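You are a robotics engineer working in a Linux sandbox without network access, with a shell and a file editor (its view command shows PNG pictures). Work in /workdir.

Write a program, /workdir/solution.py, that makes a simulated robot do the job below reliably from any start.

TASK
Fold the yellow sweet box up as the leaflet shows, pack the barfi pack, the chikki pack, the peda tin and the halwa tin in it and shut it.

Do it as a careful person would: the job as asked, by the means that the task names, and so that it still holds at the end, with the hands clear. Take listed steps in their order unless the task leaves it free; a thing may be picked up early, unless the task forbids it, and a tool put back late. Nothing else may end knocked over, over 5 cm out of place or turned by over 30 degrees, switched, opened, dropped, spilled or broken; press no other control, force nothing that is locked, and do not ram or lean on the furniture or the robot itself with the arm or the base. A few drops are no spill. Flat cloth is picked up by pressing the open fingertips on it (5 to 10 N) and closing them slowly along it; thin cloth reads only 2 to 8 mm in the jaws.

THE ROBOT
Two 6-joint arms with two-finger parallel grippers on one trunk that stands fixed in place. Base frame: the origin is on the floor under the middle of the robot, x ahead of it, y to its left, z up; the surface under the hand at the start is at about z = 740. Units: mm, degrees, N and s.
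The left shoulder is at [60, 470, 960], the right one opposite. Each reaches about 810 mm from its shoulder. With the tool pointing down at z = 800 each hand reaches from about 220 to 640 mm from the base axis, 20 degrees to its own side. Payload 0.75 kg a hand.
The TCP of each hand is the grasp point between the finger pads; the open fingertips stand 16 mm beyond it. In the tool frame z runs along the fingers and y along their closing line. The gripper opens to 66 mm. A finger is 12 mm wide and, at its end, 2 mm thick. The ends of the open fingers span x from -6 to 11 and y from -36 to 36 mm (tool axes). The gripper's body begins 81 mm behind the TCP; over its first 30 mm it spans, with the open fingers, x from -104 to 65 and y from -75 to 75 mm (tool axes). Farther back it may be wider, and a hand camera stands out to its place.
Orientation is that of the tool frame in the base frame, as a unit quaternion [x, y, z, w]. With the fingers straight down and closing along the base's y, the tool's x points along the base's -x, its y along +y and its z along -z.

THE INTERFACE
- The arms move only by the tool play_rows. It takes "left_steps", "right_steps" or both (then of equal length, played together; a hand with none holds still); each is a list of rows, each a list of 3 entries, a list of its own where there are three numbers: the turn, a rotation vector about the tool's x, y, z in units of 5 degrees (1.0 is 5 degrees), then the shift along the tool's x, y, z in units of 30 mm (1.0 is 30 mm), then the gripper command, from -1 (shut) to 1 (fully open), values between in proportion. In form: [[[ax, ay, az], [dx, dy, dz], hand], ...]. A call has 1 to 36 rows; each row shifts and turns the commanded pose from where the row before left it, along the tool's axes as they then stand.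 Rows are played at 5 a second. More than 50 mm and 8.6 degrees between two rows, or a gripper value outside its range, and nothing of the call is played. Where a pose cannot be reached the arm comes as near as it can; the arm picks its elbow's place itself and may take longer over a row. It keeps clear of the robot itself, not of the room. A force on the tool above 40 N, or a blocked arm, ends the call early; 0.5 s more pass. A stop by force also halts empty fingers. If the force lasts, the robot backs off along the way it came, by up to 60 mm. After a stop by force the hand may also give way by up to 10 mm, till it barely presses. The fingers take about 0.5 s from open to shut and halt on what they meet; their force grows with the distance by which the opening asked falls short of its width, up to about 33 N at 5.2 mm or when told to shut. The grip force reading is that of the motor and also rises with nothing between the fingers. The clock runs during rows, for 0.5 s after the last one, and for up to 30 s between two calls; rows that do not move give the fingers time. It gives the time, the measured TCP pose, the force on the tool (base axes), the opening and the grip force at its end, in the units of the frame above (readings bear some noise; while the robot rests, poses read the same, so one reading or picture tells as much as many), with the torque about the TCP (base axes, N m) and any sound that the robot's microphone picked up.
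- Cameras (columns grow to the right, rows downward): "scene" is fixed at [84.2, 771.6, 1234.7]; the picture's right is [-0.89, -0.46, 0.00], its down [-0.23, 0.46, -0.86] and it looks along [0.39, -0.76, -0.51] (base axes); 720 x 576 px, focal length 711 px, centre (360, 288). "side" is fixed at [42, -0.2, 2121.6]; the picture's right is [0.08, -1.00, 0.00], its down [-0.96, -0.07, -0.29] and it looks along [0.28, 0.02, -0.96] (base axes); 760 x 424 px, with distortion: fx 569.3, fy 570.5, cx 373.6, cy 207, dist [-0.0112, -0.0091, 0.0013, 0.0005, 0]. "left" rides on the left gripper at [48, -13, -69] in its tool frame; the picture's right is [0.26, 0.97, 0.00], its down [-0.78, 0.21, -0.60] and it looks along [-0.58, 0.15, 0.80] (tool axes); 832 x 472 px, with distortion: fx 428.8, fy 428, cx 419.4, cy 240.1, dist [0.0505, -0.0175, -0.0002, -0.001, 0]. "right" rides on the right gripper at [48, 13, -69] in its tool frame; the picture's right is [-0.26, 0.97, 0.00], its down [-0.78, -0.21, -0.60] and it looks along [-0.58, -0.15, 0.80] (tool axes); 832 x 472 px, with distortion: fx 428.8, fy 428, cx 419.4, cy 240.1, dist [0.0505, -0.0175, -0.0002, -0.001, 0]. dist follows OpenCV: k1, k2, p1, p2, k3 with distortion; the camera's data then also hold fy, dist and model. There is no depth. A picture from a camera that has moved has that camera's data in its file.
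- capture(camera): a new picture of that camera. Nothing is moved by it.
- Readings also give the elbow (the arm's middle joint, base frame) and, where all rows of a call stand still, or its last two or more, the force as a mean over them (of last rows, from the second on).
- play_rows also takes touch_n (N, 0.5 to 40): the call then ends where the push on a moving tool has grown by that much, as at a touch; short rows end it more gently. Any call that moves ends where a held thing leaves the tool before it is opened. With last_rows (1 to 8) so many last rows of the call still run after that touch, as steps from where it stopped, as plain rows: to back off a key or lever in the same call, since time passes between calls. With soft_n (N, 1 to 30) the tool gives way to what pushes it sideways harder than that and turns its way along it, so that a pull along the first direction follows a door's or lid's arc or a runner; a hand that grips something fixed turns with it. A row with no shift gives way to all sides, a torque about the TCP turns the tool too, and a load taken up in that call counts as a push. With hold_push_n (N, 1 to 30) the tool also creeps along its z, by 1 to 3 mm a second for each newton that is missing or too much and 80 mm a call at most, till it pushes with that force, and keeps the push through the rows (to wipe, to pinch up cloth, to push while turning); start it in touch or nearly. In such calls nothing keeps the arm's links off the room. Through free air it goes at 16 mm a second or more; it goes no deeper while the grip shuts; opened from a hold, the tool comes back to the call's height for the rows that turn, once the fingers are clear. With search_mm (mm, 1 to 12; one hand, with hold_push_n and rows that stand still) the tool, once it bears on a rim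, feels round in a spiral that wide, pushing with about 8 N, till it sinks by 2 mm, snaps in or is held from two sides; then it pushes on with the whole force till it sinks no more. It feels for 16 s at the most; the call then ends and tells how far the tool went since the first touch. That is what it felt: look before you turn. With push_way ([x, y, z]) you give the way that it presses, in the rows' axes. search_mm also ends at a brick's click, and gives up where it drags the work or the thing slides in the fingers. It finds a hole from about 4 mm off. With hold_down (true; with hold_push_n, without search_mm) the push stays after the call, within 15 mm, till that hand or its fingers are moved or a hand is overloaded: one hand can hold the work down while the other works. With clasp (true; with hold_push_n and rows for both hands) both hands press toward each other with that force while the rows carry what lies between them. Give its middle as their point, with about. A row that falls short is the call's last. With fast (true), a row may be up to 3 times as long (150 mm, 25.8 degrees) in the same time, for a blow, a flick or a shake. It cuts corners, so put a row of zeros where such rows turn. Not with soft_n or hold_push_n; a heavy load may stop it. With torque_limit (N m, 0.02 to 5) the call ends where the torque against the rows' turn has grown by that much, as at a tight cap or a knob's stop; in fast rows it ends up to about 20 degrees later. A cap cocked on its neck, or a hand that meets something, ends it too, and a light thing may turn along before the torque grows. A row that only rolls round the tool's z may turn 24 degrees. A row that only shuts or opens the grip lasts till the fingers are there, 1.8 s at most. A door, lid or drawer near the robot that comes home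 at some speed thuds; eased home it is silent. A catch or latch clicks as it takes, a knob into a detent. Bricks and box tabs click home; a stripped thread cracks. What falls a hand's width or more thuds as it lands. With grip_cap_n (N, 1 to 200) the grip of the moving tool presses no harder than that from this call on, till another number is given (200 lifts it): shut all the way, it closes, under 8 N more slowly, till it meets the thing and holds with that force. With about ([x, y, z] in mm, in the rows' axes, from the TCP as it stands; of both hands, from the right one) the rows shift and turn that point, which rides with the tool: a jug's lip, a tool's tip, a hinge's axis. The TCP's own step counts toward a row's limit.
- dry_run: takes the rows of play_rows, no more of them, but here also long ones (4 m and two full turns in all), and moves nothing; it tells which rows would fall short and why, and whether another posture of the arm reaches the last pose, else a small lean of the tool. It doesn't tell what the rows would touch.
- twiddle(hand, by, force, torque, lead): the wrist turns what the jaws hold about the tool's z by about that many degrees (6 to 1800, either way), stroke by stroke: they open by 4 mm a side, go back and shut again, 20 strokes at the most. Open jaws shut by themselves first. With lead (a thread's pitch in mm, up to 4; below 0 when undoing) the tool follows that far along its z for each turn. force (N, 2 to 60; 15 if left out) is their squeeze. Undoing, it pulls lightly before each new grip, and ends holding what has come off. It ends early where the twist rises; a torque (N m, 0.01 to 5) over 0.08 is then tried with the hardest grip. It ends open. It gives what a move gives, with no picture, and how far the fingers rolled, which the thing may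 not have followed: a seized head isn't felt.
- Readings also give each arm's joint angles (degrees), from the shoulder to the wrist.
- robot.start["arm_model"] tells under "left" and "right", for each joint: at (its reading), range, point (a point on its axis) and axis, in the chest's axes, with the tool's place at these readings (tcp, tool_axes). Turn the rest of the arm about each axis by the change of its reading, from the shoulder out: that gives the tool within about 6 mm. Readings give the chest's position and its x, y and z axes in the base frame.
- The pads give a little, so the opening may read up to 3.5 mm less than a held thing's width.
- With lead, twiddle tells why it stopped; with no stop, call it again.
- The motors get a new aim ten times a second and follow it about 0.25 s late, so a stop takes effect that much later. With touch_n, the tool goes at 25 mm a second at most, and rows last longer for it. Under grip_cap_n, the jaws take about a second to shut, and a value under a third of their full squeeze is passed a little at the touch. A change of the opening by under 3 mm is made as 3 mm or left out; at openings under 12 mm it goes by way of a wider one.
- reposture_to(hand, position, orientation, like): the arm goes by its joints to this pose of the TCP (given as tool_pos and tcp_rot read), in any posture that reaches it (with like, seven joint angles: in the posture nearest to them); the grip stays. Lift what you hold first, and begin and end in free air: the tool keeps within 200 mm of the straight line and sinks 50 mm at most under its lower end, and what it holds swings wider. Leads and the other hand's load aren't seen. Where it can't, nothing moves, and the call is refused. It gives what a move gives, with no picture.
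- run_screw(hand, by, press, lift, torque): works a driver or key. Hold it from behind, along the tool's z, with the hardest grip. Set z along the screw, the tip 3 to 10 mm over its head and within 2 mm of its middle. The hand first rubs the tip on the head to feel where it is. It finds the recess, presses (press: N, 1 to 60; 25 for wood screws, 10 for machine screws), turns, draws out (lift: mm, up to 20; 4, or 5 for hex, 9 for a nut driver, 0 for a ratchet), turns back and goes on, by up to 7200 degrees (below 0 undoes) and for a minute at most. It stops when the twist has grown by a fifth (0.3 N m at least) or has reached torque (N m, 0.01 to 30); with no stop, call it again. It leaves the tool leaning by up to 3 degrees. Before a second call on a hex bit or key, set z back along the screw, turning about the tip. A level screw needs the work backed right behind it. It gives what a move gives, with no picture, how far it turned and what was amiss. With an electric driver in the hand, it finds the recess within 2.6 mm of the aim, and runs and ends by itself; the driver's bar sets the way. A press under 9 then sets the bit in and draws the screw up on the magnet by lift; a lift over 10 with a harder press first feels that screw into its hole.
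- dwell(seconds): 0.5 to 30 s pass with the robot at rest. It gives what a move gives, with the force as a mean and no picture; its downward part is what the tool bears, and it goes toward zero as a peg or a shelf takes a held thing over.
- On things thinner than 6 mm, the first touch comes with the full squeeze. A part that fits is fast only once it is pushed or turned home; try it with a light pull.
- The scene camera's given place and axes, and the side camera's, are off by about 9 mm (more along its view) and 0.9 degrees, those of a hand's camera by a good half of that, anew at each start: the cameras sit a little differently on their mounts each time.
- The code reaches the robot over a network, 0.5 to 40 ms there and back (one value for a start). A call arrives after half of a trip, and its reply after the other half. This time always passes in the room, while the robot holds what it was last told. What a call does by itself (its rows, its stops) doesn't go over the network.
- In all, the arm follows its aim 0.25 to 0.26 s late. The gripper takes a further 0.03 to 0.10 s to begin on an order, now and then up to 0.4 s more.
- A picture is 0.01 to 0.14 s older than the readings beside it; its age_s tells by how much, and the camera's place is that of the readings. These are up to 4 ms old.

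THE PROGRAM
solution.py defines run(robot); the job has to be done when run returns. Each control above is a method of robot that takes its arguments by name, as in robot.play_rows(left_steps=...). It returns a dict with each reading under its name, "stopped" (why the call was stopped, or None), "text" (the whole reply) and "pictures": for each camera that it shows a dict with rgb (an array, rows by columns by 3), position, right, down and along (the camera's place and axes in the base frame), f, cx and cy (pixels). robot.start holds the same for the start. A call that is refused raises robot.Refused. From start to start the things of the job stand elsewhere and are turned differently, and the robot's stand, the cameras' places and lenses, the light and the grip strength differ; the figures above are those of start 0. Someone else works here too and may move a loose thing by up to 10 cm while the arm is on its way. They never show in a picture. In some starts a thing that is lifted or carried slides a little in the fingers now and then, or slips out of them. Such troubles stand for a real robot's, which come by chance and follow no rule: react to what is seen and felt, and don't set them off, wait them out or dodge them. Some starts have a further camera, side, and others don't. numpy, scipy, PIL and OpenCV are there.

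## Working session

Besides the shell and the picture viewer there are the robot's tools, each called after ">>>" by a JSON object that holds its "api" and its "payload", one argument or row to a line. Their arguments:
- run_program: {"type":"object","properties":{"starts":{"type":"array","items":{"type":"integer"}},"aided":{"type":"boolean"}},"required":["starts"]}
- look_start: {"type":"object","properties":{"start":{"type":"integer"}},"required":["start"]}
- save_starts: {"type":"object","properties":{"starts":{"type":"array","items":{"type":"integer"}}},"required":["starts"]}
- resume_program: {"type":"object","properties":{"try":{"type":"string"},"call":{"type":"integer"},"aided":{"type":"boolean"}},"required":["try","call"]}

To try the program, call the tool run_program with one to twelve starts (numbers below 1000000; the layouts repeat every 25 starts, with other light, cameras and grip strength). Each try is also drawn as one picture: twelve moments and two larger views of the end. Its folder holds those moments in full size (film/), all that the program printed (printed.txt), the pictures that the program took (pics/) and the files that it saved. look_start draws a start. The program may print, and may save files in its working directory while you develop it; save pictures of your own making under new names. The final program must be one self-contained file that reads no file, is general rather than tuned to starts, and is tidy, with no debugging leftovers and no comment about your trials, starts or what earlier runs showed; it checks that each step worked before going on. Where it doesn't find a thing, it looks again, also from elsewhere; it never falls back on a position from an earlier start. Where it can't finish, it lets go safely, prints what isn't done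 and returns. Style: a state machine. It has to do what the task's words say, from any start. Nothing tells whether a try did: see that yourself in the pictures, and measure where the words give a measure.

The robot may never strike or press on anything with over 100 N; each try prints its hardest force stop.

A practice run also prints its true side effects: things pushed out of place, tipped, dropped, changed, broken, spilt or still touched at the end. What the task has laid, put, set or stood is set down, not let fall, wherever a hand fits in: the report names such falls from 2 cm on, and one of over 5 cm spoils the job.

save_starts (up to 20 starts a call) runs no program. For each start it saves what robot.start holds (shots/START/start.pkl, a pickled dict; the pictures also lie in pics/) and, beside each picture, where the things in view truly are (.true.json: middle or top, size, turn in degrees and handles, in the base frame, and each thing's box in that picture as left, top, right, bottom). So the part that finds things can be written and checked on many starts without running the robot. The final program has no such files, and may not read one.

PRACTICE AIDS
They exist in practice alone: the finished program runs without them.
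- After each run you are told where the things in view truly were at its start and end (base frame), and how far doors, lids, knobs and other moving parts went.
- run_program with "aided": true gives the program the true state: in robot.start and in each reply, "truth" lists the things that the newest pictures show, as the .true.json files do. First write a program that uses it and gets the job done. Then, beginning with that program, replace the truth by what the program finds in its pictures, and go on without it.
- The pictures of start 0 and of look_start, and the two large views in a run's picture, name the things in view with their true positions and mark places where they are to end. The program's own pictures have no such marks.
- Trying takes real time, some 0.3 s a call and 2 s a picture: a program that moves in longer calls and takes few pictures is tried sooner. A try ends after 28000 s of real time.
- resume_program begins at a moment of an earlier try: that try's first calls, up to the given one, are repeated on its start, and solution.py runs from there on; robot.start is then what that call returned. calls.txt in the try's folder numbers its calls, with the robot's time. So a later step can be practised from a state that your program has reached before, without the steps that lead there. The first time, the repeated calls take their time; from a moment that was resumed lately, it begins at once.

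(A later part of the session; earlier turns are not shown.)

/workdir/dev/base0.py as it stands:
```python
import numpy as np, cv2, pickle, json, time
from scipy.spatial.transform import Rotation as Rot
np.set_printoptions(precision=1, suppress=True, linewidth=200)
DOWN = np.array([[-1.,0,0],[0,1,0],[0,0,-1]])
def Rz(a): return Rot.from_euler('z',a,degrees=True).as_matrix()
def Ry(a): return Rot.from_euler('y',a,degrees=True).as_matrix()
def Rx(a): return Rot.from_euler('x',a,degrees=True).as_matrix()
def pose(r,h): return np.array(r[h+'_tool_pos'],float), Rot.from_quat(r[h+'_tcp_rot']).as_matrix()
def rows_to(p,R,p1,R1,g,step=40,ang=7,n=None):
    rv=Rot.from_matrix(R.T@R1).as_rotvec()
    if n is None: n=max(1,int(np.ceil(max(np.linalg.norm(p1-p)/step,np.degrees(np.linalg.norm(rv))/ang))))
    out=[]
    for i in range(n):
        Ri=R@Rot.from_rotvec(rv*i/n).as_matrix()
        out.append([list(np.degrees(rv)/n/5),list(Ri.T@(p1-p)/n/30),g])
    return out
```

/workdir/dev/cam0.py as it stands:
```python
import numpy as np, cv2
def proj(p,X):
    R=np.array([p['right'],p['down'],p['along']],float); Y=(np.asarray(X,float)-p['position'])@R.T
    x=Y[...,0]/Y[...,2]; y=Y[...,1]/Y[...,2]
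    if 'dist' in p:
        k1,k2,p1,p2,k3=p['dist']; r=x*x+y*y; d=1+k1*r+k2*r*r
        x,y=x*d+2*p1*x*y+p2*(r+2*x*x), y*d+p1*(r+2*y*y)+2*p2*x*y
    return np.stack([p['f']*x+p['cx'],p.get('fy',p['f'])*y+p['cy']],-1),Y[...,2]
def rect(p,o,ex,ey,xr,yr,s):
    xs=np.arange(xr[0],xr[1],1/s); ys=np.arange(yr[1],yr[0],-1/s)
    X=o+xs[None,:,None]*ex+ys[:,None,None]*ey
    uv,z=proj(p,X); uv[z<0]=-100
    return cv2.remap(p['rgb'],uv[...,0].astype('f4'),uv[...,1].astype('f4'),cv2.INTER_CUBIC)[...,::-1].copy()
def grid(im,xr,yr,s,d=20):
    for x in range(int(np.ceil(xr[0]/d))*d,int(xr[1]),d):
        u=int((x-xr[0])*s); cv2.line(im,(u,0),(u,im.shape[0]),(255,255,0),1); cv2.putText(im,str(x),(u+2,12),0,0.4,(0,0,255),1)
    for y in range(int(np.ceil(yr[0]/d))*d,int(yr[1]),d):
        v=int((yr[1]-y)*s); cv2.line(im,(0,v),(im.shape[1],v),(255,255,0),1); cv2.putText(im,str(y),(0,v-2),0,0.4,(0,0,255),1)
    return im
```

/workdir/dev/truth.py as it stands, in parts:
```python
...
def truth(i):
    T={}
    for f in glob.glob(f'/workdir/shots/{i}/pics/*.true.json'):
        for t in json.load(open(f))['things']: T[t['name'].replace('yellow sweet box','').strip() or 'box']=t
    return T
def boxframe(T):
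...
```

View /workdir/v/a.png

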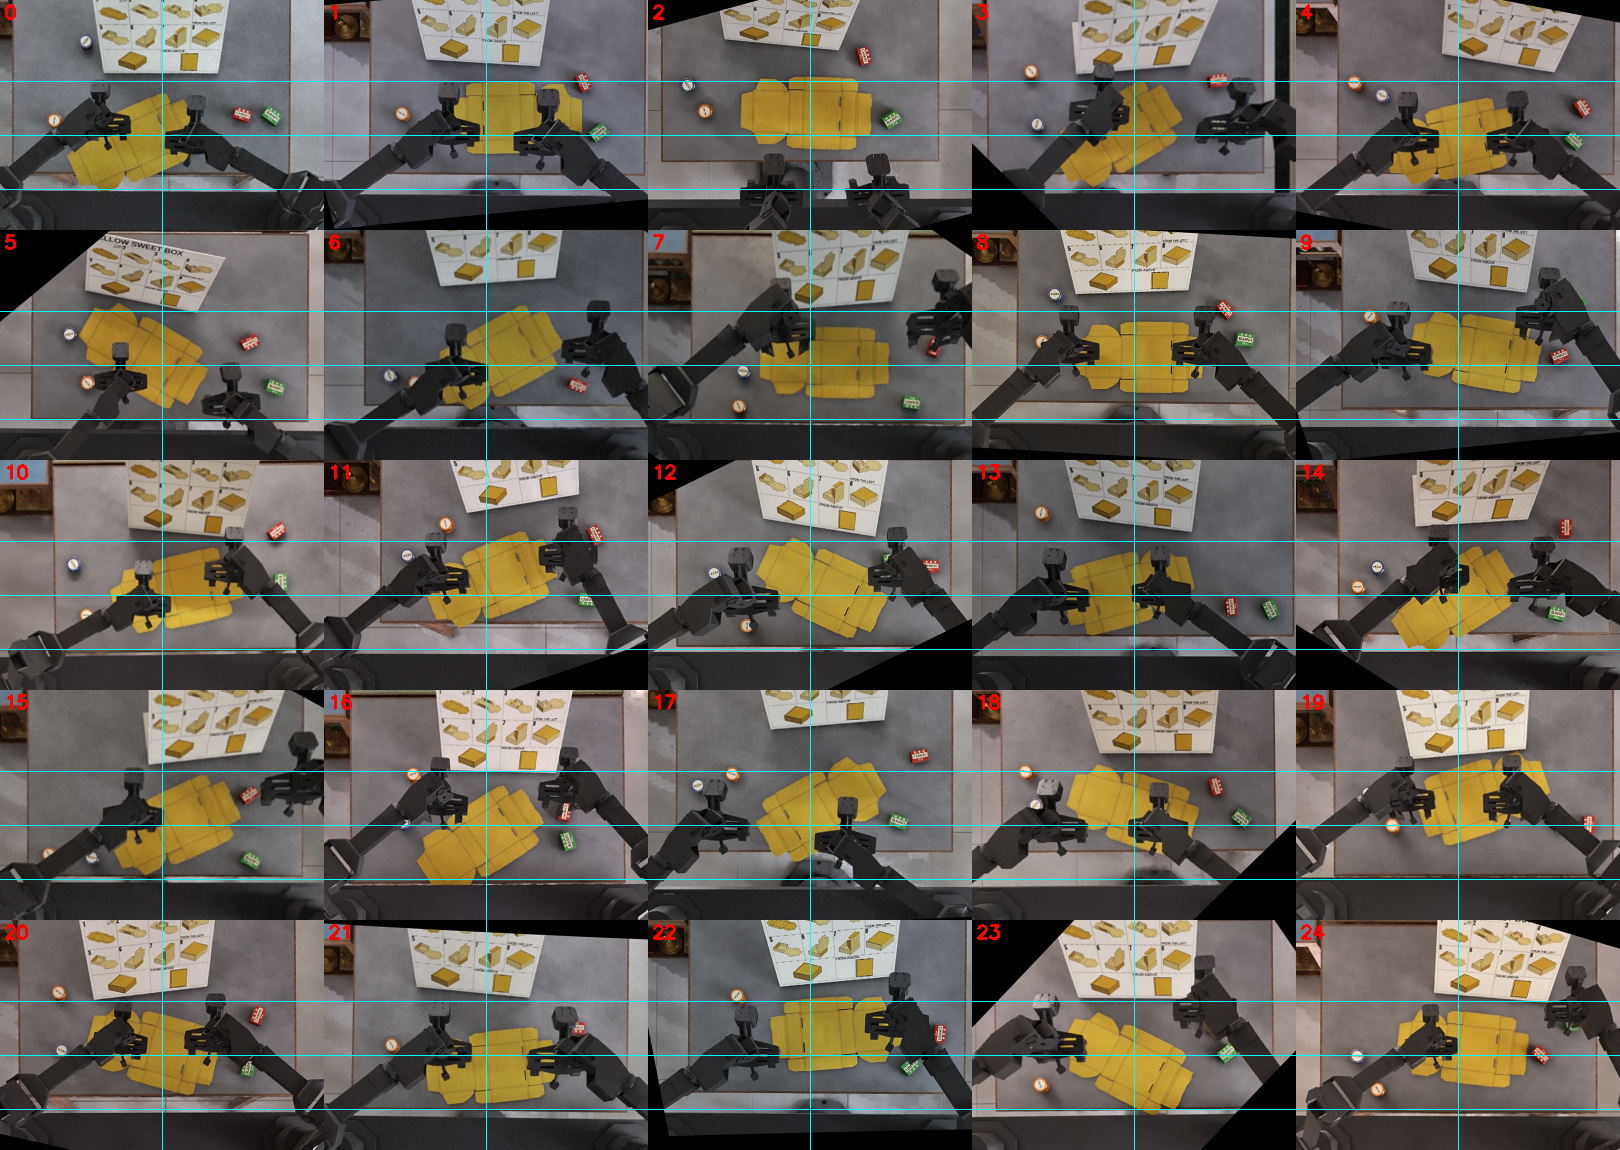

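```bash
cd /workdir; cat > dev/fit0.py <<'E'
import numpy as np, cv2
from scipy.spatial.transform import Rotation as Rot
from scipy.optimize import least_squares
from cam0 import *
HALF=[(0,-177),(27,-177),(28,-180),(59,-180),(60,-177),(75,-177),(77,-129.4),(77,-122.6),(81,-122.6),(81,-71.6),(83,-71.6),(83,-126.8),(120,-126.8),(130.5,-110),(130.5,-68.2),(132.6,-68.2),(132.6,68.2),(130.5,68.2),(130.5,108),(120,125.2),(84,125.2),(84,71.6),(81,71.6),(81,122.6),(77,122.6),(77,127),(88,131),(99,140),(110,156),(119,182),(119,232),(77,249),(77,255.6),(72,255.6),(66,297.8),(0,297.8)]
def outline(H=HALF):
    H=np.array(H,float); return np.vstack([H[1:-1],(H*[-1,1])[::-1][1:-1]])
SLOTS=[np.array([(26,-67),(26,-62.5),(61,-62.5),(61,-67)]),np.array([(-61,-67),(-61,-62.5),(-26,-62.5),(-26,-67)])]
def yellow(rgb):
    f=rgb.astype('f4'); r,g,b=f[...,0],f[...,1],f[...,2]
    return np.minimum(r,g*1.2)-b, f.max(-1)
def ymask(rgb):
    y,v=yellow(cv2.GaussianBlur(rgb,(0,0),1)); return (y>0.4*v)&(y>20)
def moved(p,x):
    R=np.array([p['right'],p['down'],p['along']],float); u,_,v=np.linalg.svd(R); R=u@v
    R=R@Rot.from_rotvec(np.radians(x[3:6])).as_matrix().T
    return dict(p,position=p['position']+x[:3],right=R[0],down=R[1],along=R[2])
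def samples(polys,step=3):
    P=[];N=[]
    for poly in polys:
        for a,b in zip(poly,np.roll(poly,-1,0)):
            L=np.linalg.norm(b-a); n=int(L/step)
            if L<4: continue
            for t in (np.arange(n)+.5)/n: P.append(a+(b-a)*t); N.append(np.array([b[1]-a[1],a[0]-b[0]])/L)
    return np.array(P),np.array(N)
def fingermask(p,h,w,o,R,grow):
    m=np.zeros(p['rgb'].shape[:2],'u1')
    for s in (1,-1):
        pts=[]
        for d,xa,xb,yi,yo in ((0,-6,6,0,1),(20,-12,12,2,11),(40,-19,17,3.5,21),(55,-25,26,5,26),(68,-29,30,6,28.5)):
            pts+=[(x,s*(w/2+y),16-d) for x in(xa,xb) for y in (yi,yo)]
        q=dict(p); q.pop('dist'); uv,z=proj(q,o+np.array(pts)@R.T)
        cv2.fillConvexPoly(m,cv2.convexHull(uv[z>3].astype('i4')),1)
    return cv2.dilate(m,cv2.getStructuringElement(cv2.MORPH_ELLIPSE,(2*grow+1,)*2))>0
def tobase(xy,c,yaw,z=743):
    R=np.array([[np.cos(yaw),-np.sin(yaw)],[np.sin(yaw),np.cos(yaw)]]); w=xy@R.T+c
    return np.concatenate([w,np.full(w.shape[:-1]+(1,),z)],-1)
def rays(p,uv):
    K=np.array([[p['f'],0,p['cx']],[0,p.get('fy',p['f']),p['cy']],[0,0,1]])
    xy=cv2.undistortPoints(uv.reshape(-1,1,2).astype('f8'),K,np.array(p.get('dist',[0]*5),float))[:,0]
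    return np.c_[xy,np.ones(len(xy))]
def fitflat(p,c,yaw,fm,x0=np.zeros(6),H=HALF):
    ym=ymask(p['rgb']); v=p['rgb'].max(-1)
    valid=~(fm&~ym&(v<95))
    S=2; M=np.zeros((900*S//2,700*S//2),'u1'); off=np.array([350,400]); cv2.fillPoly(M,[((outline(H)+off)).astype('i4')],1)
    sd=cv2.distanceTransform(1-M,cv2.DIST_L2,3)-cv2.distanceTransform(M,cv2.DIST_L2,3)
    g=np.stack(np.meshgrid(np.arange(6,832,12),np.arange(6,472,12)),-1).reshape(-1,2); g=g[valid[g[:,1],g[:,0]]]
    lab=cv2.morphologyEx(ym.astype('u1'),cv2.MORPH_CLOSE,np.ones((15,15)))[g[:,1],g[:,0]]*2.-1; D=rays(p,g)
    Rb=np.array([[np.cos(yaw),-np.sin(yaw)],[np.sin(yaw),np.cos(yaw)]])
    from scipy.ndimage import map_coordinates
    def res(x):
        q=moved(p,x); d=D@np.array([q['right'],q['down'],q['along']]); t=(743-q['position'][2])/np.minimum(d[:,2],-.05)
        w=((q['position']+d*t[:,None])[:,:2]-c)@Rb+off
        s=map_coordinates(sd,[w[:,1],w[:,0]],order=1,mode='nearest')
        return np.r_[np.maximum(s*lab,0)/t*100,x[:3]/10,x[3:]/3]
    x=least_squares(res,x0,loss='cauchy',f_scale=5,diff_step=None,x_scale=[5,5,5,1,1,1]).x
    x=least_squares(res,x,loss='cauchy',f_scale=1,x_scale=[5,5,5,1,1,1]).x
    P,N=samples([outline(H)]+SLOTS); Y,_=yellow(cv2.GaussianBlur(p['rgb'],(0,0),.7))
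    X=tobase(P,c,yaw); X2=tobase(P+N,c,yaw)
    T=tobase(P+N[:,::-1]*[1,-1],c,yaw)
    for rng in (14,8,5,3,3):
        q=moved(p,x); uv,z=proj(q,X); t=proj(q,T)[0]-uv; n=t[:,::-1]*[1,-1]; n/=np.linalg.norm(n,axis=1)[:,None]; n*=np.sign(((proj(q,X2)[0]-uv)*n).sum(1))[:,None]
        s=np.arange(-rng-1.5,rng+1.6,.5); pts=uv[:,None]+n[:,None]*s[None,:,None]
        prof=cv2.remap(Y,pts[...,0].astype('f4'),pts[...,1].astype('f4'),cv2.INTER_LINEAR,borderValue=np.nan)
        gr=prof[:,:-2]-prof[:,2:]; bad=np.isnan(gr).any(1)|(z<20); gr=np.nan_to_num(gr)
        k=gr[:,1:-1].argmax(1)+1; i=np.arange(len(k)); a,b,cc=gr[i,k-1],gr[i,k],gr[i,k+1]
        so=s[k+1]+.25*(a-cc)/np.minimum(a-2*b+cc,-1e-3); e=uv+n*so[:,None]
        ii=np.clip(uv,0,[831,471]).astype(int); ok=~bad&(b>12)&~fm[ii[:,1],ii[:,0]]&(abs(so)<rng)
        r=least_squares(lambda x:np.r_[((proj(moved(p,x),X[ok])[0]-e[ok])*n[ok]).sum(1),x[:3]/30,x[3:]/10],x,loss='cauchy',f_scale=rng/4,x_scale=[5,5,5,1,1,1]); x=r.x
    return x,r.fun[:-6],(P[ok],N[ok],e[ok],n[ok])
E
cat > /tmp/t.py <<'E'
import sys; sys.path.insert(0,'dev')
from fit0 import *; from truth import *; from mont import mont; import pickle
np.set_printoptions(precision=1,suppress=True)
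log=pickle.load(open('runs/004_start0/log.pkl','rb'))
c,yaw=boxframe(truth(0)); ex=np.array([np.cos(yaw),np.sin(yaw),0]); ey=np.array([-np.sin(yaw),np.cos(yaw),0])
acc=0;wt=0; xr=(-145,145);yr=(-195,310); S=3; xs=[]
for h,r,p in log[:12]+log[-1:]:
    R=Rot.from_quat(r[h+'_tcp_rot']).as_matrix(); o=np.array(r[h+'_tool_pos'])
    fm=fingermask(p,h,r[h+'_width'],o,R,45)
    x,f,_=fitflat(p,c,yaw,fm); xs.append(x); print(h,x,len(f),np.median(abs(f)),np.array(r[h+'_joint angles']))
    q=moved(p,x); im=rect(q,np.r_[c,743],ex,ey,xr,yr,S)
    w=rect(dict(q,rgb=np.dstack([(~fm).astype('u1')*255]*3)),np.r_[c,743],ex,ey,xr,yr,S)[...,:1]/255.
    X=np.r_[c,743]+np.arange(xr[0],xr[1],1/S)[None,:,None]*ex+np.arange(yr[1],yr[0],-1/S)[:,None,None]*ey
    w=w*(100/np.linalg.norm(X-q['position'],axis=-1,keepdims=True))**8
    acc=acc+im*w; wt=wt+w
im=(acc/(wt+1e-12)).astype('u1')
for poly in [outline()]+SLOTS: cv2.polylines(im,[(np.c_[poly[:,0]-xr[0],yr[1]-poly[:,1]]*S*16).astype('i4')],True,(0,0,255),1,cv2.LINE_AA,4)
cv2.imwrite('v/a.png',im)
pickle.dump(xs,open('/tmp/xs.pkl','wb'))
E
python3 /tmp/t.py
```

```text
right [ -2.6  10.9 -16.   -2.2  -3.3  -2.8] 181 0.2815245276732985 [56.8 30.5  0.  75.9  0.2 73.6 56.9]
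right [-1.5  4.  -2.2  0.1 -1.1 -2. ] 197 0.7609027675476299 [59.7 32.1  0.  85.1  0.1 62.2 59.5]
right [ -4.9   5.7 -13.7  -0.8  -3.7  -3.2] 220 0.2663187036258881 [66.8 45.5  0.  49.8 -0.1 84.8 37.1]
right [ -2.3   6.5 -11.4  -1.8  -3.1  -2.2] 285 0.32679776477687345 [54.  27.2  0.  87.9  0.1 66.1 -5.8]
right [17.5 -9.4 -3.   2.8  4.5 -0.2] 57 0.16633438903272021 [ 47.1  27.2   0.   96.9   0.2  55.7 -42.6]
right [ -4.5   7.9 -11.8  -2.1  -1.2  -1.7] 232 0.2808048409041668 [ 45.3  34.7   0.   85.7  19.3  46.9 -56.2]
left [ 9.9  5.6  2.7 -3.8  3.4  2.2] 196 0.37821829677851593 [ 55.1   2.5   0.  118.8   0.1  58.9  55. ]
left [ 9.   4.2  0.7 -3.5  2.5  2.9] 156 0.39613331667263874 [ 52.6   1.3   0.  132.9   0.   46.1  52.5]
left [ 9.2  4.6  5.1 -3.1  3.8  2.3] 250 0.3181781536303231 [ 68.2  12.2   0.  110.3  -0.2  57.5  68.1]
left [ 2.2 -9.  -7.3 -3.5  0.9  2.5] 292 0.36736997135105826 [ 30.5  -2.7   0.  130.7   0.2  52.3 -59.8]
left [ 0.3 -9.1 -1.1 -2.6  0.5  3.1] 245 0.3545329454815628 [ 28.1  14.5   0.  116.2   0.3  49.6 -62.3]
left [ 4.9 -8.4  3.4 -2.8  1.2  3. ] 137 0.18181121608272632 [ 41.6  29.4   0.   93.4  20.7  45.9 -61.6]
right [ -2.6  13.2 -13.1  -3.2  -3.2  -2.7] 106 0.2613315272095701 [55.9 28.8  0.  79.1  0.2 72.  10.7]
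```

View /workdir/v/a.png

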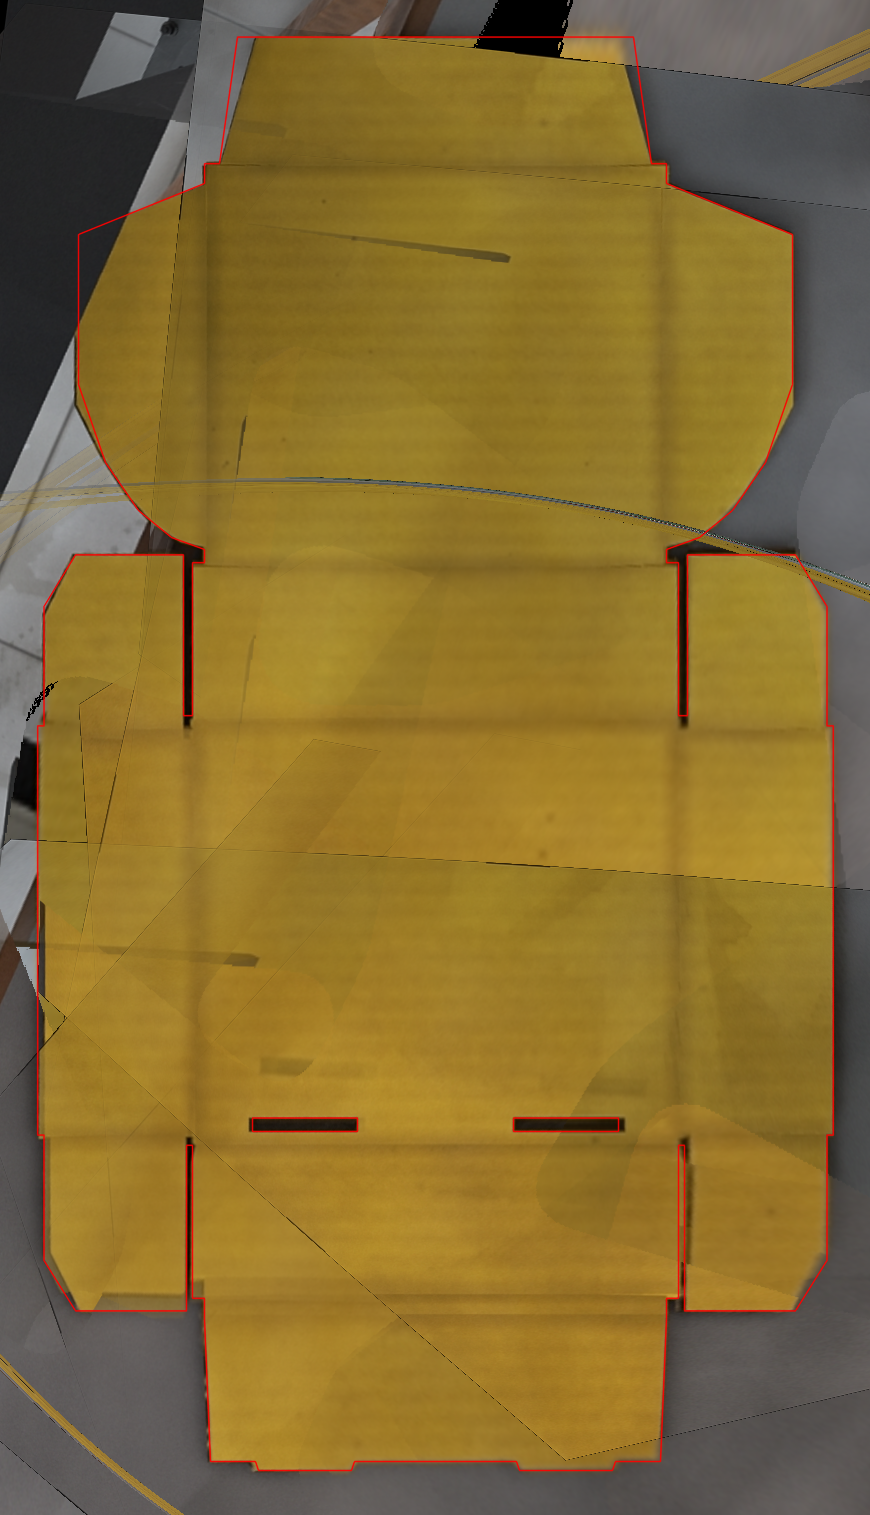

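```bash
cd /workdir; cat > dev/k0.py <<'E'
SIDE={'left':-1,'right':1}
def fk(h,q):
    s=SIDE[h]; S=np.array([60,-470*s,960.]); A=Rz(s*q[0])
    e=S+A@Ry(q[1])@[60,0,300]; F=A@Ry(q[1]+q[2]); w=e+300*F[:,2]
    B=F@Rz(s*q[3]); R=B@Ry(q[4])@Rz(s*q[5])
    return w+199.7*R[:,2],R,np.array([S,S,e,w,w,w]),np.array([[0,0,s],A[:,1],A[:,1],s*F[:,2],B[:,1],s*R[:,2]])
def ik(h,p,R,flip=1):
    s=SIDE[h]; d=p-199.7*R[:,2]-[60,-470*s,960]; L=np.linalg.norm(d); a=305.94; b=300
    if L>a+b-.5: return None
    az=np.degrees(np.arctan2(d[1],d[0])); el=np.degrees(np.arccos(d[2]/L))
    u=el-np.degrees(np.arccos((a*a+L*L-b*b)/(2*a*L))); f=el+np.degrees(np.arccos((b*b+L*L-a*a)/(2*b*L)))
    W=(Rz(az)@Ry(f)).T@R
    q5=flip*np.degrees(np.arccos(np.clip(W[2,2],-1,1))); q4=np.degrees(np.arctan2(flip*W[1,2],flip*W[0,2])); q6=np.degrees(np.arctan2(flip*W[2,1],-flip*W[2,0]))
    return np.array([s*az,u-11.31,f-u+11.31,s*q4,q5,s*q6])
def joints(r,h): return np.array(r[h+'_joint angles'])[[0,1,3,4,5,6]]
HULL=np.array([(x,y,z) for xs,ys,zs in (((-6,6),(-36,36),(16,)),((-30,30),(-62,62),(-52,)),((-33,22),(-75,75),(-78,-108)),((45,65),(-28,28),(-60,-85)),((-104,-50),(-28,28),(-90,-138)),((-35,35),(-40,40),(-230,))) for x in xs for y in ys for z in zs],float)
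E
python3 - <<'E'
exec(open('dev/base0.py').read()); exec(open('dev/k0.py').read())
log=pickle.load(open('runs/004_start0/log.pkl','rb'))
for c,r,p in log[::2]:
  for h in ('left','right'):
    q=joints(r,h); P,R,_,_=fk(h,q); p0,R0=pose(r,h)
    print(h,(P-p0)@R0,np.degrees(Rot.from_matrix(R@R0.T).as_rotvec()),ik(h,p0,R0)-q, (p['position']-p0)@R0 if c==h else '',r[h+'_width'])
E
cat dev/base0.py dev/k0.py > solution.py; cat >> solution.py <<'E'
def run(robot):
    r=robot.start
    rng=np.random.default_rng(1)
    b=[t for t in r['truth'] if t['name']=='yellow sweet box'][0]; c=np.array(b['centre']); B=Rz(b['yaw'])
    cq={h:ik(h,*pose(r,h)) for h in SIDE}; cmd={h:pose(r,h) for h in SIDE}
    log=[]
    def go(h,q,g):
        n=1
        while True:
            ps=[cmd[h]]+[fk(h,cq[h]+(q-cq[h])*(i+1)/n)[:2] for i in range(n)]
            rows=[rows_to(*a,*b,g) for a,b in zip(ps,ps[1:])]
            if all(len(x)==1 for x in rows): break
            n+=1
        rows=[x[0] for x in rows]+[[[0,0,0],[0,0,0],g]]*3
        while rows:
            r=robot.play_rows(**{h+'_steps':rows[:36]}); rows=rows[36:]
            if r['stopped']: print(r['stopped'])
        cmd[h]=ps[-1]; cq[h]=q
        return r
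    def safe(h,q):
        p,R,_,_=fk(h,q); X=p+HULL@R.T
        return X[:,2].min()>785 and X[:,0].max()<600 and X[:,0].min()>170
    home={h:ik(h,np.array([300,-430*SIDE[h],1000]),DOWN) for h in SIDE}
    for h in SIDE: go(h,home[h],1)
    for h in SIDE:
        k=0
        while k<22:
            tip=c+B@[rng.uniform(-100,100),rng.uniform(-150,250),rng.uniform(50,160)]
            az=rng.uniform(0,360); R=Rz(az)@Ry(-rng.uniform(0,55))@Rz(-az+rng.uniform(-180,180))@DOWN
            q=ik(h,tip-16*R[:,2],R)
            if q is None or q[2]<30 or abs(q[3])>100 or not 18<q[4]<115 or abs(q[5])>165 or q[1]>65: continue
            d=R@[-.58,0,.8]; o=tip+R@[48,0,-85]
            if d[2]>-.6: continue
            w=B.T@(o+d*(743-o[2])/d[2]-c)
            if abs(w[0])>90 or not -130<w[1]<250: continue
            if not all(safe(h,cq[h]+(q-cq[h])*t) for t in np.linspace(.05,1,20)): continue
            g=[1,-1,1,0][k%4]
            r=go(h,q,g); k+=1
            p=robot.capture(camera=h)['pictures'][h]; log.append((h,{k:v for k,v in r.items() if k not in('pictures','truth')},p,q))
        go(h,ik(h,np.array([320,-150*SIDE[h],950]),DOWN),1)
        go(h,home[h],1)
    pickle.dump(log,open('log.pkl','wb'))
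E
```

```text
left [-0.   0.1 -0.4] [-0.   0.1  0. ] [ 0.1 -0.   0.1 -0.  -0.1  0. ]  66.0
right [0.4 0.4 0.4] [-0.   0.2  0.1] [-0.  -0.1  0.1 -0.1 -0.1  0.1] [ 47.6  11.6 -70.1] 66.0
left [-0.2  0.2 -0.1] [-0.  0.  0.] [ 0.1 -0.1  0.  -0.  -0.   0.1]  66.0
right [-0.1 -0.3  0.9] [-0.2  0.1  0.2] [ 0.  -0.2  0.2  0.  -0.1  0.2] [ 48.1  11.6 -69.6] 66.0
left [-0.1  0.3  0.2] [-0.   0.1  0. ] [ 0.1 -0.1  0.  -0.  -0.1  0.1]  66.0
right [-0.  -0.7 -0.1] [-0.1 -0.  -0. ] [ 0.  -0.1  0.2  0.1 -0.1 -0. ] [ 48.7  12.2 -70. ] 66.0
left [-0.2 -0.5  0.1] [-0.1 -0.   0.1] [-0.  -0.   0.  -0.   0.1 -0.1] [ 48.1 -11.7 -68.7] 66.0
right [-0.3  0.2 -0.1] [-0.   0.1  0.1] [-0.1 -0.1  0.1  0.  -0.1  0. ]  66.0
left [ 0.2 -0.7  0.2] [-0.1  0.1  0. ] [-0.  -0.1  0.1 -0.1  0.   0. ] [ 48.  -11.9 -68.8] 66.0
right [-0.3  0.3 -0.6] [0.  0.  0.1] [-0.1 -0.1  0.2 -0.  -0.1  0. ]  66.0
left [-0.2  0.   0.1] [ 0.  -0.  -0.1] [-0.  -0.   0.   0.   0.   0.1] [ 48.6 -13.1 -68.9] 66.0
right [-0.2  0.1 -0.4] [0.  0.1 0. ] [-0.  -0.1  0.2 -0.  -0.2  0. ]  66.0
left [-0.2  0.7 -0.1] [ 0.  -0.1 -0. ] [ 0.  -0.   0.1  0.1  0.  -0. ] [ 48.6 -12.6 -69.8] 66.0
right [-0.   0.8  0.2] [-0.   0.   0.1] [-0.1 -0.2  0.3  0.  -0.1  0. ]  66.0
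left [-0.1  0.6 -0.1] [ 0.1 -0.1 -0. ] [ 0.  -0.   0.1  0.2  0.  -0. ] [ 48.8 -13.  -69.8] 66.0
right [-0.2  0.1  0.3] [-0.1 -0.   0. ] [-0.  -0.1  0.   0.1 -0.  -0. ]  0.0
left [0.5 0.3 0.2] [ 0.1 -0.  -0. ] [ 0.  -0.1  0.1  0.2  0.  -0. ]  66.0
right [-0.6  0.5 -0.3] [0.1 0.1 0. ] [-0.  -0.1  0.2 -0.1 -0.1  0. ] [ 48.2  11.6 -69.8] 0.0
```

>>> {"api": "run_program", "payload": {
  "starts": [2,4],
  "aided": true
}}

```text
start 2: the program ran to its end; ended at 212 s after 98 calls; force stops 0; side effects: none; picture: runs/005_start2/film.png
truly, at the start (base frame, mm): yellow sweet box middle [481.0, -45.0, 741.0], turned -2.0 degrees; barfi pack middle [458.0, -296.0, 751.0], turned -58.0 degrees; yellow sweet box inside top [481.0, -43.0, 743.0], turned -2.0 degrees; chikki pack middle [691.0, -195.0, 750.0], turned -165.0 degrees; peda tin middle [585.0, 444.0, 751.0], turned 37.0 degrees; halwa tin middle [490.0, 383.0, 751.0], turned 15.0 degrees; yellow sweet box left front ear middle [371.0, -139.0, 741.0], turned to -0.0 degrees (shut 90.0, open 0.0); yellow sweet box left side middle [374.0, -41.0, 741.0], turned to -0.0 degrees (shut 90.0, open 0.0); yellow sweet box left lid wing middle [391.0, 150.0, 741.0], turned to 0.0 degrees (shut 90.0, open 0.0); yellow sweet box left back ear middle [377.0, 55.0, 741.0], turned to 0.0 degrees (shut 90.0, open 0.0); yellow sweet box front wall middle [478.0, -142.0, 741.0], turned to -0.0 degrees (shut 90.0, open 0.0); yellow sweet box wall top middle [477.0, -171.0, 741.0], turned to -0.0 degrees (shut 90.0, open 0.0); yellow sweet box inner wall middle [476.0, -199.0, 741.0], turned to -0.0 degrees (shut 90.0, open 0.0); yellow sweet box lid middle [487.0, 144.0, 741.0], turned to -0.0 degrees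 (shut 90.0, open 0.0); yellow sweet box back wall middle [484.0, 52.0, 741.0], turned to -0.0 degrees (shut 90.0, open 0.0); yellow sweet box lid flap middle [490.0, 232.0, 741.0], turned to 0.0 degrees (shut 90.0, open 0.0)
truly, at the end (base frame, mm): yellow sweet box middle [481.0, -45.0, 741.0], turned -2.0 degrees; barfi pack middle [458.0, -296.0, 751.0], turned -58.0 degrees; yellow sweet box inside top [481.0, -43.0, 743.0], turned -2.0 degrees; chikki pack middle [691.0, -195.0, 750.0], turned -165.0 degrees; peda tin middle [585.0, 444.0, 751.0], turned 37.0 degrees; halwa tin middle [490.0, 383.0, 751.0], turned 15.0 degrees; yellow sweet box lid flap middle [490.0, 232.0, 741.0], turned to 0.0 degrees (shut 90.0, open 0.0); yellow sweet box inner wall middle [476.0, -199.0, 741.0], turned to -0.0 degrees (shut 90.0, open 0.0); yellow sweet box left lid wing middle [391.0, 150.0, 741.0], turned to 0.0 degrees (shut 90.0, open 0.0); yellow sweet box left front ear middle [371.0, -139.0, 741.0], turned to -0.0 degrees (shut 90.0, open 0.0); yellow sweet box wall top middle [477.0, -171.0, 741.0], turned to -0.0 degrees (shut 90.0, open 0.0); yellow sweet box front wall middle [478.0, -142.0, 741.0], turned to -0.0 degrees (shut 90.0, open 0.0); yellow sweet box lid middle [487.0, 144.0, 741.0], turned to -0.0 degrees (shut 90.0, open 0.0)
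truly, parts that move: yellow sweet box left front ear turns from 90 (shut) to 0 (open) degrees: -0 at the start, -0 to -0 on the way, -0 at the end; yellow sweet box left side turns from 90 (shut) to 0 (open) degrees: -0 at the start, -0 to -0 on the way, -0 at the end; yellow sweet box left lid wing turns from 90 (shut) to 0 (open) degrees: 0 at the start, 0 to 0 on the way, 0 at the end; yellow sweet box left back ear turns from 90 (shut) to 0 (open) degrees: 0 at the start, 0 to 0 on the way, 0 at the end; yellow sweet box front wall turns from 90 (shut) to 0 (open) degrees: -0 at the start, -0 to -0 on the way, -0 at the end; yellow sweet box wall top turns from 90 (shut) to 0 (open) degrees: -0 at the start, -0 to -0 on the way, -0 at the end; yellow sweet box inner wall turns from 90 (shut) to 0 (open) degrees: -0 at the start, -0 to -0 on the way, -0 at the end; yellow sweet box lid turns from 90 (shut) to 0 (open) degrees: -0 at the start, -0 to -0 on the way, -0 at the end

start 4: the program ran to its end; ended at 225 s after 98 calls; force stops 0; side effects: none; picture: runs/005_start4/film.png
truly, at the start (base frame, mm): yellow sweet box middle [381.0, -28.0, 741.0], turned 13.0 degrees; barfi pack middle [377.0, -422.0, 751.0], turned -134.0 degrees; yellow sweet box inside top [381.0, -26.0, 743.0], turned 13.0 degrees; chikki pack middle [495.0, -452.0, 750.0], turned -146.0 degrees; peda tin middle [536.0, 279.0, 751.0], turned -115.0 degrees; halwa tin middle [580.0, 379.0, 751.0], turned -88.0 degrees; yellow sweet box lid middle [338.0, 157.0, 741.0], turned to -0.0 degrees (shut 90.0, open 0.0); yellow sweet box back wall middle [359.0, 67.0, 741.0], turned to -0.0 degrees (shut 90.0, open 0.0); yellow sweet box left lid wing middle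 [243.0, 137.0, 741.0], turned to 0.0 degrees (shut 90.0, open 0.0); yellow sweet box left front ear middle [300.0, -147.0, 741.0], turned to -0.0 degrees (shut 90.0, open 0.0); yellow sweet box left back ear middle [255.0, 42.0, 741.0], turned to 0.0 degrees (shut 90.0, open 0.0); yellow sweet box lid flap middle [318.0, 242.0, 741.0], turned to 0.0 degrees (shut 90.0, open 0.0); yellow sweet box front wall middle [404.0, -122.0, 741.0], turned to -0.0 degrees (shut 90.0, open 0.0); yellow sweet box right lid wing middle [431.0, 182.0, 741.0], turned to 0.0 degrees (shut 90.0, open 0.0); yellow sweet box wall top middle [410.0, -150.0, 741.0], turned to -0.0 degrees (shut 90.0, open 0.0); yellow sweet box inner wall middle [417.0, -178.0, 741.0], turned to -0.0 degrees (shut 90.0, open 0.0)
truly, at the end (base frame, mm): yellow sweet box middle [381.0, -28.0, 741.0], turned 13.0 degrees; barfi pack middle [377.0, -422.0, 751.0], turned -134.0 degrees; yellow sweet box inside top [381.0, -26.0, 743.0], turned 13.0 degrees; chikki pack middle [495.0, -452.0, 750.0], turned -146.0 degrees; peda tin middle [536.0, 279.0, 751.0], turned -115.0 degrees; halwa tin middle [580.0, 379.0, 751.0], turned -88.0 degrees; yellow sweet box lid flap middle [318.0, 242.0, 741.0], turned to 0.0 degrees (shut 90.0, open 0.0); yellow sweet box lid middle [338.0, 157.0, 741.0], turned to -0.0 degrees (shut 90.0, open 0.0); yellow sweet box right lid wing middle [431.0, 182.0, 741.0], turned to 0.0 degrees (shut 90.0, open 0.0); yellow sweet box inner wall middle [417.0, -178.0, 741.0], turned to -0.0 degrees (shut 90.0, open 0.0); yellow sweet box left front ear middle [300.0, -147.0, 741.0], turned to -0.0 degrees (shut 90.0, open 0.0); yellow sweet box left lid wing middle [243.0, 137.0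, 741.0], turned to 0.0 degrees (shut 90.0, open 0.0); yellow sweet box wall top middle [410.0, -150.0, 741.0], turned to -0.0 degrees (shut 90.0, open 0.0); yellow sweet box front wall middle [404.0, -122.0, 741.0], turned to -0.0 degrees (shut 90.0, open 0.0); yellow sweet box back wall middle [359.0, 67.0, 741.0], turned to -0.0 degrees (shut 90.0, open 0.0)
truly, parts that move: yellow sweet box lid turns from 90 (shut) to 0 (open) degrees: -0 at the start, -0 to -0 on the way, -0 at the end; yellow sweet box back wall turns from 90 (shut) to 0 (open) degrees: -0 at the start, -0 to -0 on the way, -0 at the end; yellow sweet box left lid wing turns from 90 (shut) to 0 (open) degrees: 0 at the start, 0 to 0 on the way, 0 at the end; yellow sweet box left front ear turns from 90 (shut) to 0 (open) degrees: -0 at the start, -0 to -0 on the way, -0 at the end; yellow sweet box left back ear turns from 90 (shut) to 0 (open) degrees: 0 at the start, 0 to 0 on the way, 0 at the end; yellow sweet box lid flap turns from 90 (shut) to 0 (open) degrees: 0 at the start, 0 to 0 on the way, 0 at the end; yellow sweet box front wall turns from 90 (shut) to 0 (open) degrees: -0 at the start, -0 to -0 on the way, -0 at the end; yellow sweet box right lid wing turns from 90 (shut) to 0 (open) degrees: 0 at the start, 0 to 0 on the way, 0 at the end
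```

```bash
cd /workdir; cat > /tmp/t.py <<'E'
import sys; sys.path.insert(0,'dev')
from fit0 import *; from truth import *; from mont import mont; import pickle
import fit0
exec(open('dev/base0.py').read()); exec(open('dev/k0.py').read())
H=list(HALF); H[H.index((66,297.8))]=(60,297.8); H[H.index((119,182))]=(119.5,176)
out={}
for st in (2,4):
    log=pickle.load(open(f'runs/005_start{st}/log.pkl','rb'))
    c,yaw=boxframe(truth(st))
    for h,r,p,qc in log:
        o,R=pose(r,h)
        fm=fingermask(p,h,r[h+'_width'],o,R,45)
        x,f,d=fitflat(p,c,yaw,fm,H=H)
        print(st,h,x,len(f),round(np.median(abs(f)),2),joints(r,h),joints(r,h)-qc)
        out.setdefault((st,h),[]).append((r,p,qc,x,f,d))
pickle.dump(out,open('/tmp/cal.pkl','wb'))
E
time python3 /tmp/t.py | awk 'NR%2==0'
```

```text
2 left [-25.2 -15.2 -87.8  18.   -6.6  -4.6] 32 0.21 [  66.5   47.8   61.9  -37.1   73.6 -154.5] [-0.1  0.6 -0.9 -0.   0.3 -0.1]
2 left [ 2.9 -0.1 -3.3  2.6  0.4 -3.4] 43 0.14 [  43.4   54.    48.     0.5   78.8 -107. ] [-0.1 -0.  -0.2  0.5 -0.   0. ]
2 left [ 0.7 -5.2 -0.4  2.1 -0.7 -3.7] 56 0.14 [ 30.9  44.9  64.3   3.6  70.3 -90.9] [ 0.   1.9 -1.   0.4  0.5 -0.6]
2 left [ 6.9 -3.1 -2.2  1.9 -0.3 -5.5] 88 0.17 [ 33.1  28.5 100.6  20.8  43.6 -31.4] [ 0.1  1.1  0.1  0.4 -0.1 -0.6]
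2 left [ -2.9 -11.8   0.8   4.5  -2.1  -3. ] 75 0.2 [ 40.8  39.   76.5   4.7  42.5 -88.6] [ 0.  -0.2  0.3 -0.3 -0.   0.3]
2 left [ 9.2 -3.9 -0.5  2.5  0.3 -4. ] 159 0.26 [ 43.2  51.1  46.9  10.9  86.6 -22.9] [-0.2  0.  -0.   0.  -0.2  0.1]
2 left [ -7.8 -19.3  -4.6   8.1  -4.7  -2. ] 96 0.3 [59.8 50.4 51.2  1.9 43.9 87.3] [-0.1 -0.1  0.1 -0.4  0.4 -0.1]
2 left [ 7.6 -0.5  1.5  2.6  0.2 -3.3] 182 0.24 [54.2 47.4 57.6 -7.5 82.9 45.3] [-0.  -0.2 -0.2  0.1  0.3 -0.4]
2 left [-4.3 -5.2  3.4  3.  -1.2 -2.5] 178 0.18 [  51.1   52.2   41.9  -28.2   80.2 -116.1] [ 0.2 -0.2  0.2 -0.  -0.2  0. ]
2 left [-10.7 -15.5   4.1   5.3  -3.   -1.6] 113 0.16 [ 43.   45.7  61.1  -8.4  64.7 -29.8] [ 0.1 -0.3  0.4  0.4 -0.3 -0.1]
2 left [ 3.1 -4.6 -0.7  1.9 -0.6 -4. ] 42 0.11 [ 33.2  46.6  64.2   9.   68.9 -69.5] [ 0.1 -0.1 -0.6  0.3  0.1 -0.5]
2 right [-14.2  -6.3  -9.    1.8  -7.8   7. ] 77 0.2 [40.6 28.6 99.   3.1 51.8  3.9] [ 0.1  1.1 -0.5  0.4  0.4 -0.3]
2 right [-2.   5.1 -1.8 -1.9 -3.2  5.5] 207 0.23 [ 43.8  37.2  64.6  -0.6  76.5 -58. ] [-0.2  1.6 -0.9  0.3  0.7 -0.4]
2 right [-1.9  8.3 -2.1 -2.2 -3.1  5.2] 48 0.13 [  34.9   59.9   36.     5.3   91.8 -115.6] [ 0.1  0.7 -1.5  0.2  0.9 -0.2]
2 right [-6.1  4.  -0.  -1.4 -3.7  5.2] 152 0.33 [  36.1   43.7   59.    -1.9   79.5 -102.7] [-0.   1.6 -0.8  0.2  0.4  0.2]
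2 right [ 113.9   -2.1 -136.4    1.3   34.8    4.1] 76 0.2 [ 26.1  34.5  92.6  37.2  48.  143.3] [ 0.2  0.   0.   0.1 -0.  -0.2]
2 right [-19.7   3.4   7.5  -0.8  -5.7   6.5] 57 0.14 [  45.    60.7   40.   -37.2   84.9 -105.4] [-0.2 -0.1 -0.6  0.8  0.3 -0.3]
2 right [-5.6 11.   0.4 -3.2 -4.2  6.4] 177 0.25 [ 39.4  29.   91.3  -9.2  45.  -98. ] [ 0.2  1.4 -0.9  0.5  0.5 -0. ]
2 right [-1.4  8.  -1.2 -2.3 -3.1  4.9] 129 0.18 [  39.5   50.7   42.6    1.1   79.9 -129.6] [ 0.1  2.3 -1.9  0.1  1.3  0.2]
2 right [ -7.8   3.7 -10.4  -1.1  -4.3   5.2] 91 0.4 [38.5 50.6 57.5 15.5 81.9 34.5] [-0.   0.3 -1.2  0.   1.  -0.3]
2 right [ 3.4  7.  -1.6 -1.2 -1.9  6.3] 53 0.28 [  40.1   41.    78.9    5.7   56.9 -144.9] [-0.1  1.5 -0.8  0.4  0.6  0.1]
2 right [-6.5  2.5 -9.9 -1.6 -3.9  6.5] 141 0.25 [ 54.2  41.8  70.9 -14.6  70.2  -6.5] [ 0.2  1.5 -0.9  0.1  0.4 -0.3]
4 left [ 4.9 -6.5  0.8 -3.1  1.5  1. ] 117 0.22 [  44.2   42.3   62.4   -4.9   82.4 -145.6] [ 0.1 -0.1 -0.1  0.4  0.2  0.1]
4 left [-3.8 -3.2 11.5 -3.1  1.   1.9] 73 0.24 [ 56.   11.5 112.5   5.   46.7 161.3] [-0.1  0.9 -0.4 -0.1 -0.  -0.5]
4 left [-11.5 -20.    4.9   2.9  -0.3   2. ] 113 0.3 [  61.3   47.9   59.   -38.5   64.6 -133.4] [ 0.1 -0.1 -0.1  0.4  0.2 -0.1]
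4 left [-5.7 10.2  5.4 -2.7  0.5  1. ] 117 0.23 [47.1 40.4 67.7 -0.7 97.8 -1. ] [ 0.2  1.7 -1.  -0.   0.5 -0.4]
4 left [12.2  6.1 -3.9 -3.9  2.1  1.1] 51 0.26 [ 48.7  62.4  33.9   8.1  92.1 -83.5] [ 0.   0.3 -1.  -0.1  0.7  0.5]
4 left [-4.5 13.5 13.5 -1.   1.8  1.9] 100 0.21 [ 52.   58.4  38.8  -0.2  82.4 -18.9] [ 0.2  0.6 -1.   0.1  0.9 -0. ]
4 left [-7.2  1.5  1.7 -0.7 -0.3  3. ] 67 0.07 [ 47.5  -1.3 139.4  43.7  23.4  49.3] [ 0.1  0.6 -0.6 -0.   0.2 -0.4]
4 left [ 1.6  5.2  0.9 -3.1 -0.2  0.8] 68 0.13 [ 54.9  48.3  64.  -26.7  72.2 -82.6] [-0.  -0.3 -0.   0.2  0.1 -0.1]
4 left [ 6.1 10.4 -1.6 -4.1  0.4  2.3] 82 0.2 [ 40.8  19.5 108.1   3.6  50.9 -82.2] [ 0.2  1.  -0.4  0.2  0.3 -0.5]
4 left [-4.3 -1.  14.1 -1.5  1.8  1.6] 32 0.08 [ 55.   43.   68.1  22.2  67.2 109.8] [-0.   1.5 -0.8 -0.2  0.7 -0. ]
4 left [-3.  12.4 -1.8 -1.6  0.5  1.8] 91 0.22 [ 61.6  27.4  95.8 -26.3  47.2   5.8] [ 0.  -0.3  0.1 -0.5  0.2  0.1]
4 right [-6.5 -1.5 -0.2 -2.1 -2.3  3.8] 112 0.31 [58.1 27.6 90.  -0.6 47.2 87.1] [-0.1 -0.3  0.3 -0.1  0.  -0. ]
4 right [  1.9 -15.7   3.6   2.5  -1.    2.9] 124 0.28 [48.2 44.  65.9 31.3 82.6 41.1] [-0.2 -0.  -0.1  0.  -0.2 -0.2]
4 right [-2.4 -1.5  2.9 -1.5 -0.9  3.9] 90 0.21 [48.9 38.3 69.   6.7 72.3 38.2] [-0.2 -0.   0.1 -0.   0.  -0.1]
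4 right [ 2.1 -0.2  4.2 -0.7 -1.2  3.7] 116 0.25 [39.  28.6 92.1 47.7 58.3 59.6] [ 0.   0.2 -0.3 -0.2  0.1 -0.5]
4 right [-13.1  -8.2   9.   -0.8  -3.4   3.1] 130 0.27 [ 41.9  41.5  54.8  -1.3  87.  -79.9] [ 0.  -0.1 -0.1 -0.1  0.3 -0.4]
4 right [ 3.7 -7.8  1.4 -0.9 -0.7  4.5] 147 0.29 [ 45.4  14.1 113.8  16.4  43.  -52.6] [ 0.1  0.9 -0.6 -0.2  0.4  0.4]
4 right [ 0.  0.  0.  0. -0. -0.] 0 nan [ 51.8  29.   86.   -1.5  41.  -70. ] [-0.1  1.3 -0.4  0.1  0.5 -0.2]
4 right [-4.4 -6.3  3.6 -1.2 -1.4  3.8] 78 0.25 [59.2 54.1 43.8  2.3 76.5 35.2] [-0.2 -0.4  0.6 -0.   0.  -0.2]
4 right [-0.5  1.9  3.  -2.4  0.4  3.5] 31 0.06 [48.8 46.9 63.5 -4.2 81.  28.4] [-0.2  1.4 -0.1  0.3  0.1 -0. ]
4 right [-8.4 -6.9 15.7  1.  -2.8  3.6] 110 0.27 [  53.9   57.7   48.8  -31.9   84.7 -111.4] [-0.1 -0.6  0.9  0.1 -0.6  0.1]
4 right [-1.8 -2.   5.6 -2.2 -1.3  3.9] 116 0.22 [67.8 40.5 71.2  2.7 58.3 76.3] [ 0.1 -0.3  0.6 -0.5  0.3  0. ]
numpy/_core/fromnumeric.py:3860: RuntimeWarning: Mean of empty slice.
  return _methods._mean(a, axis=axis, dtype=dtype,
numpy/_core/_methods.py:144: RuntimeWarning: invalid value encountered in scalar divide
  ret = ret.dtype.type(ret / rcount)

real	0m13.375s
user	0m23.034s
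sys	0m0.494s
```

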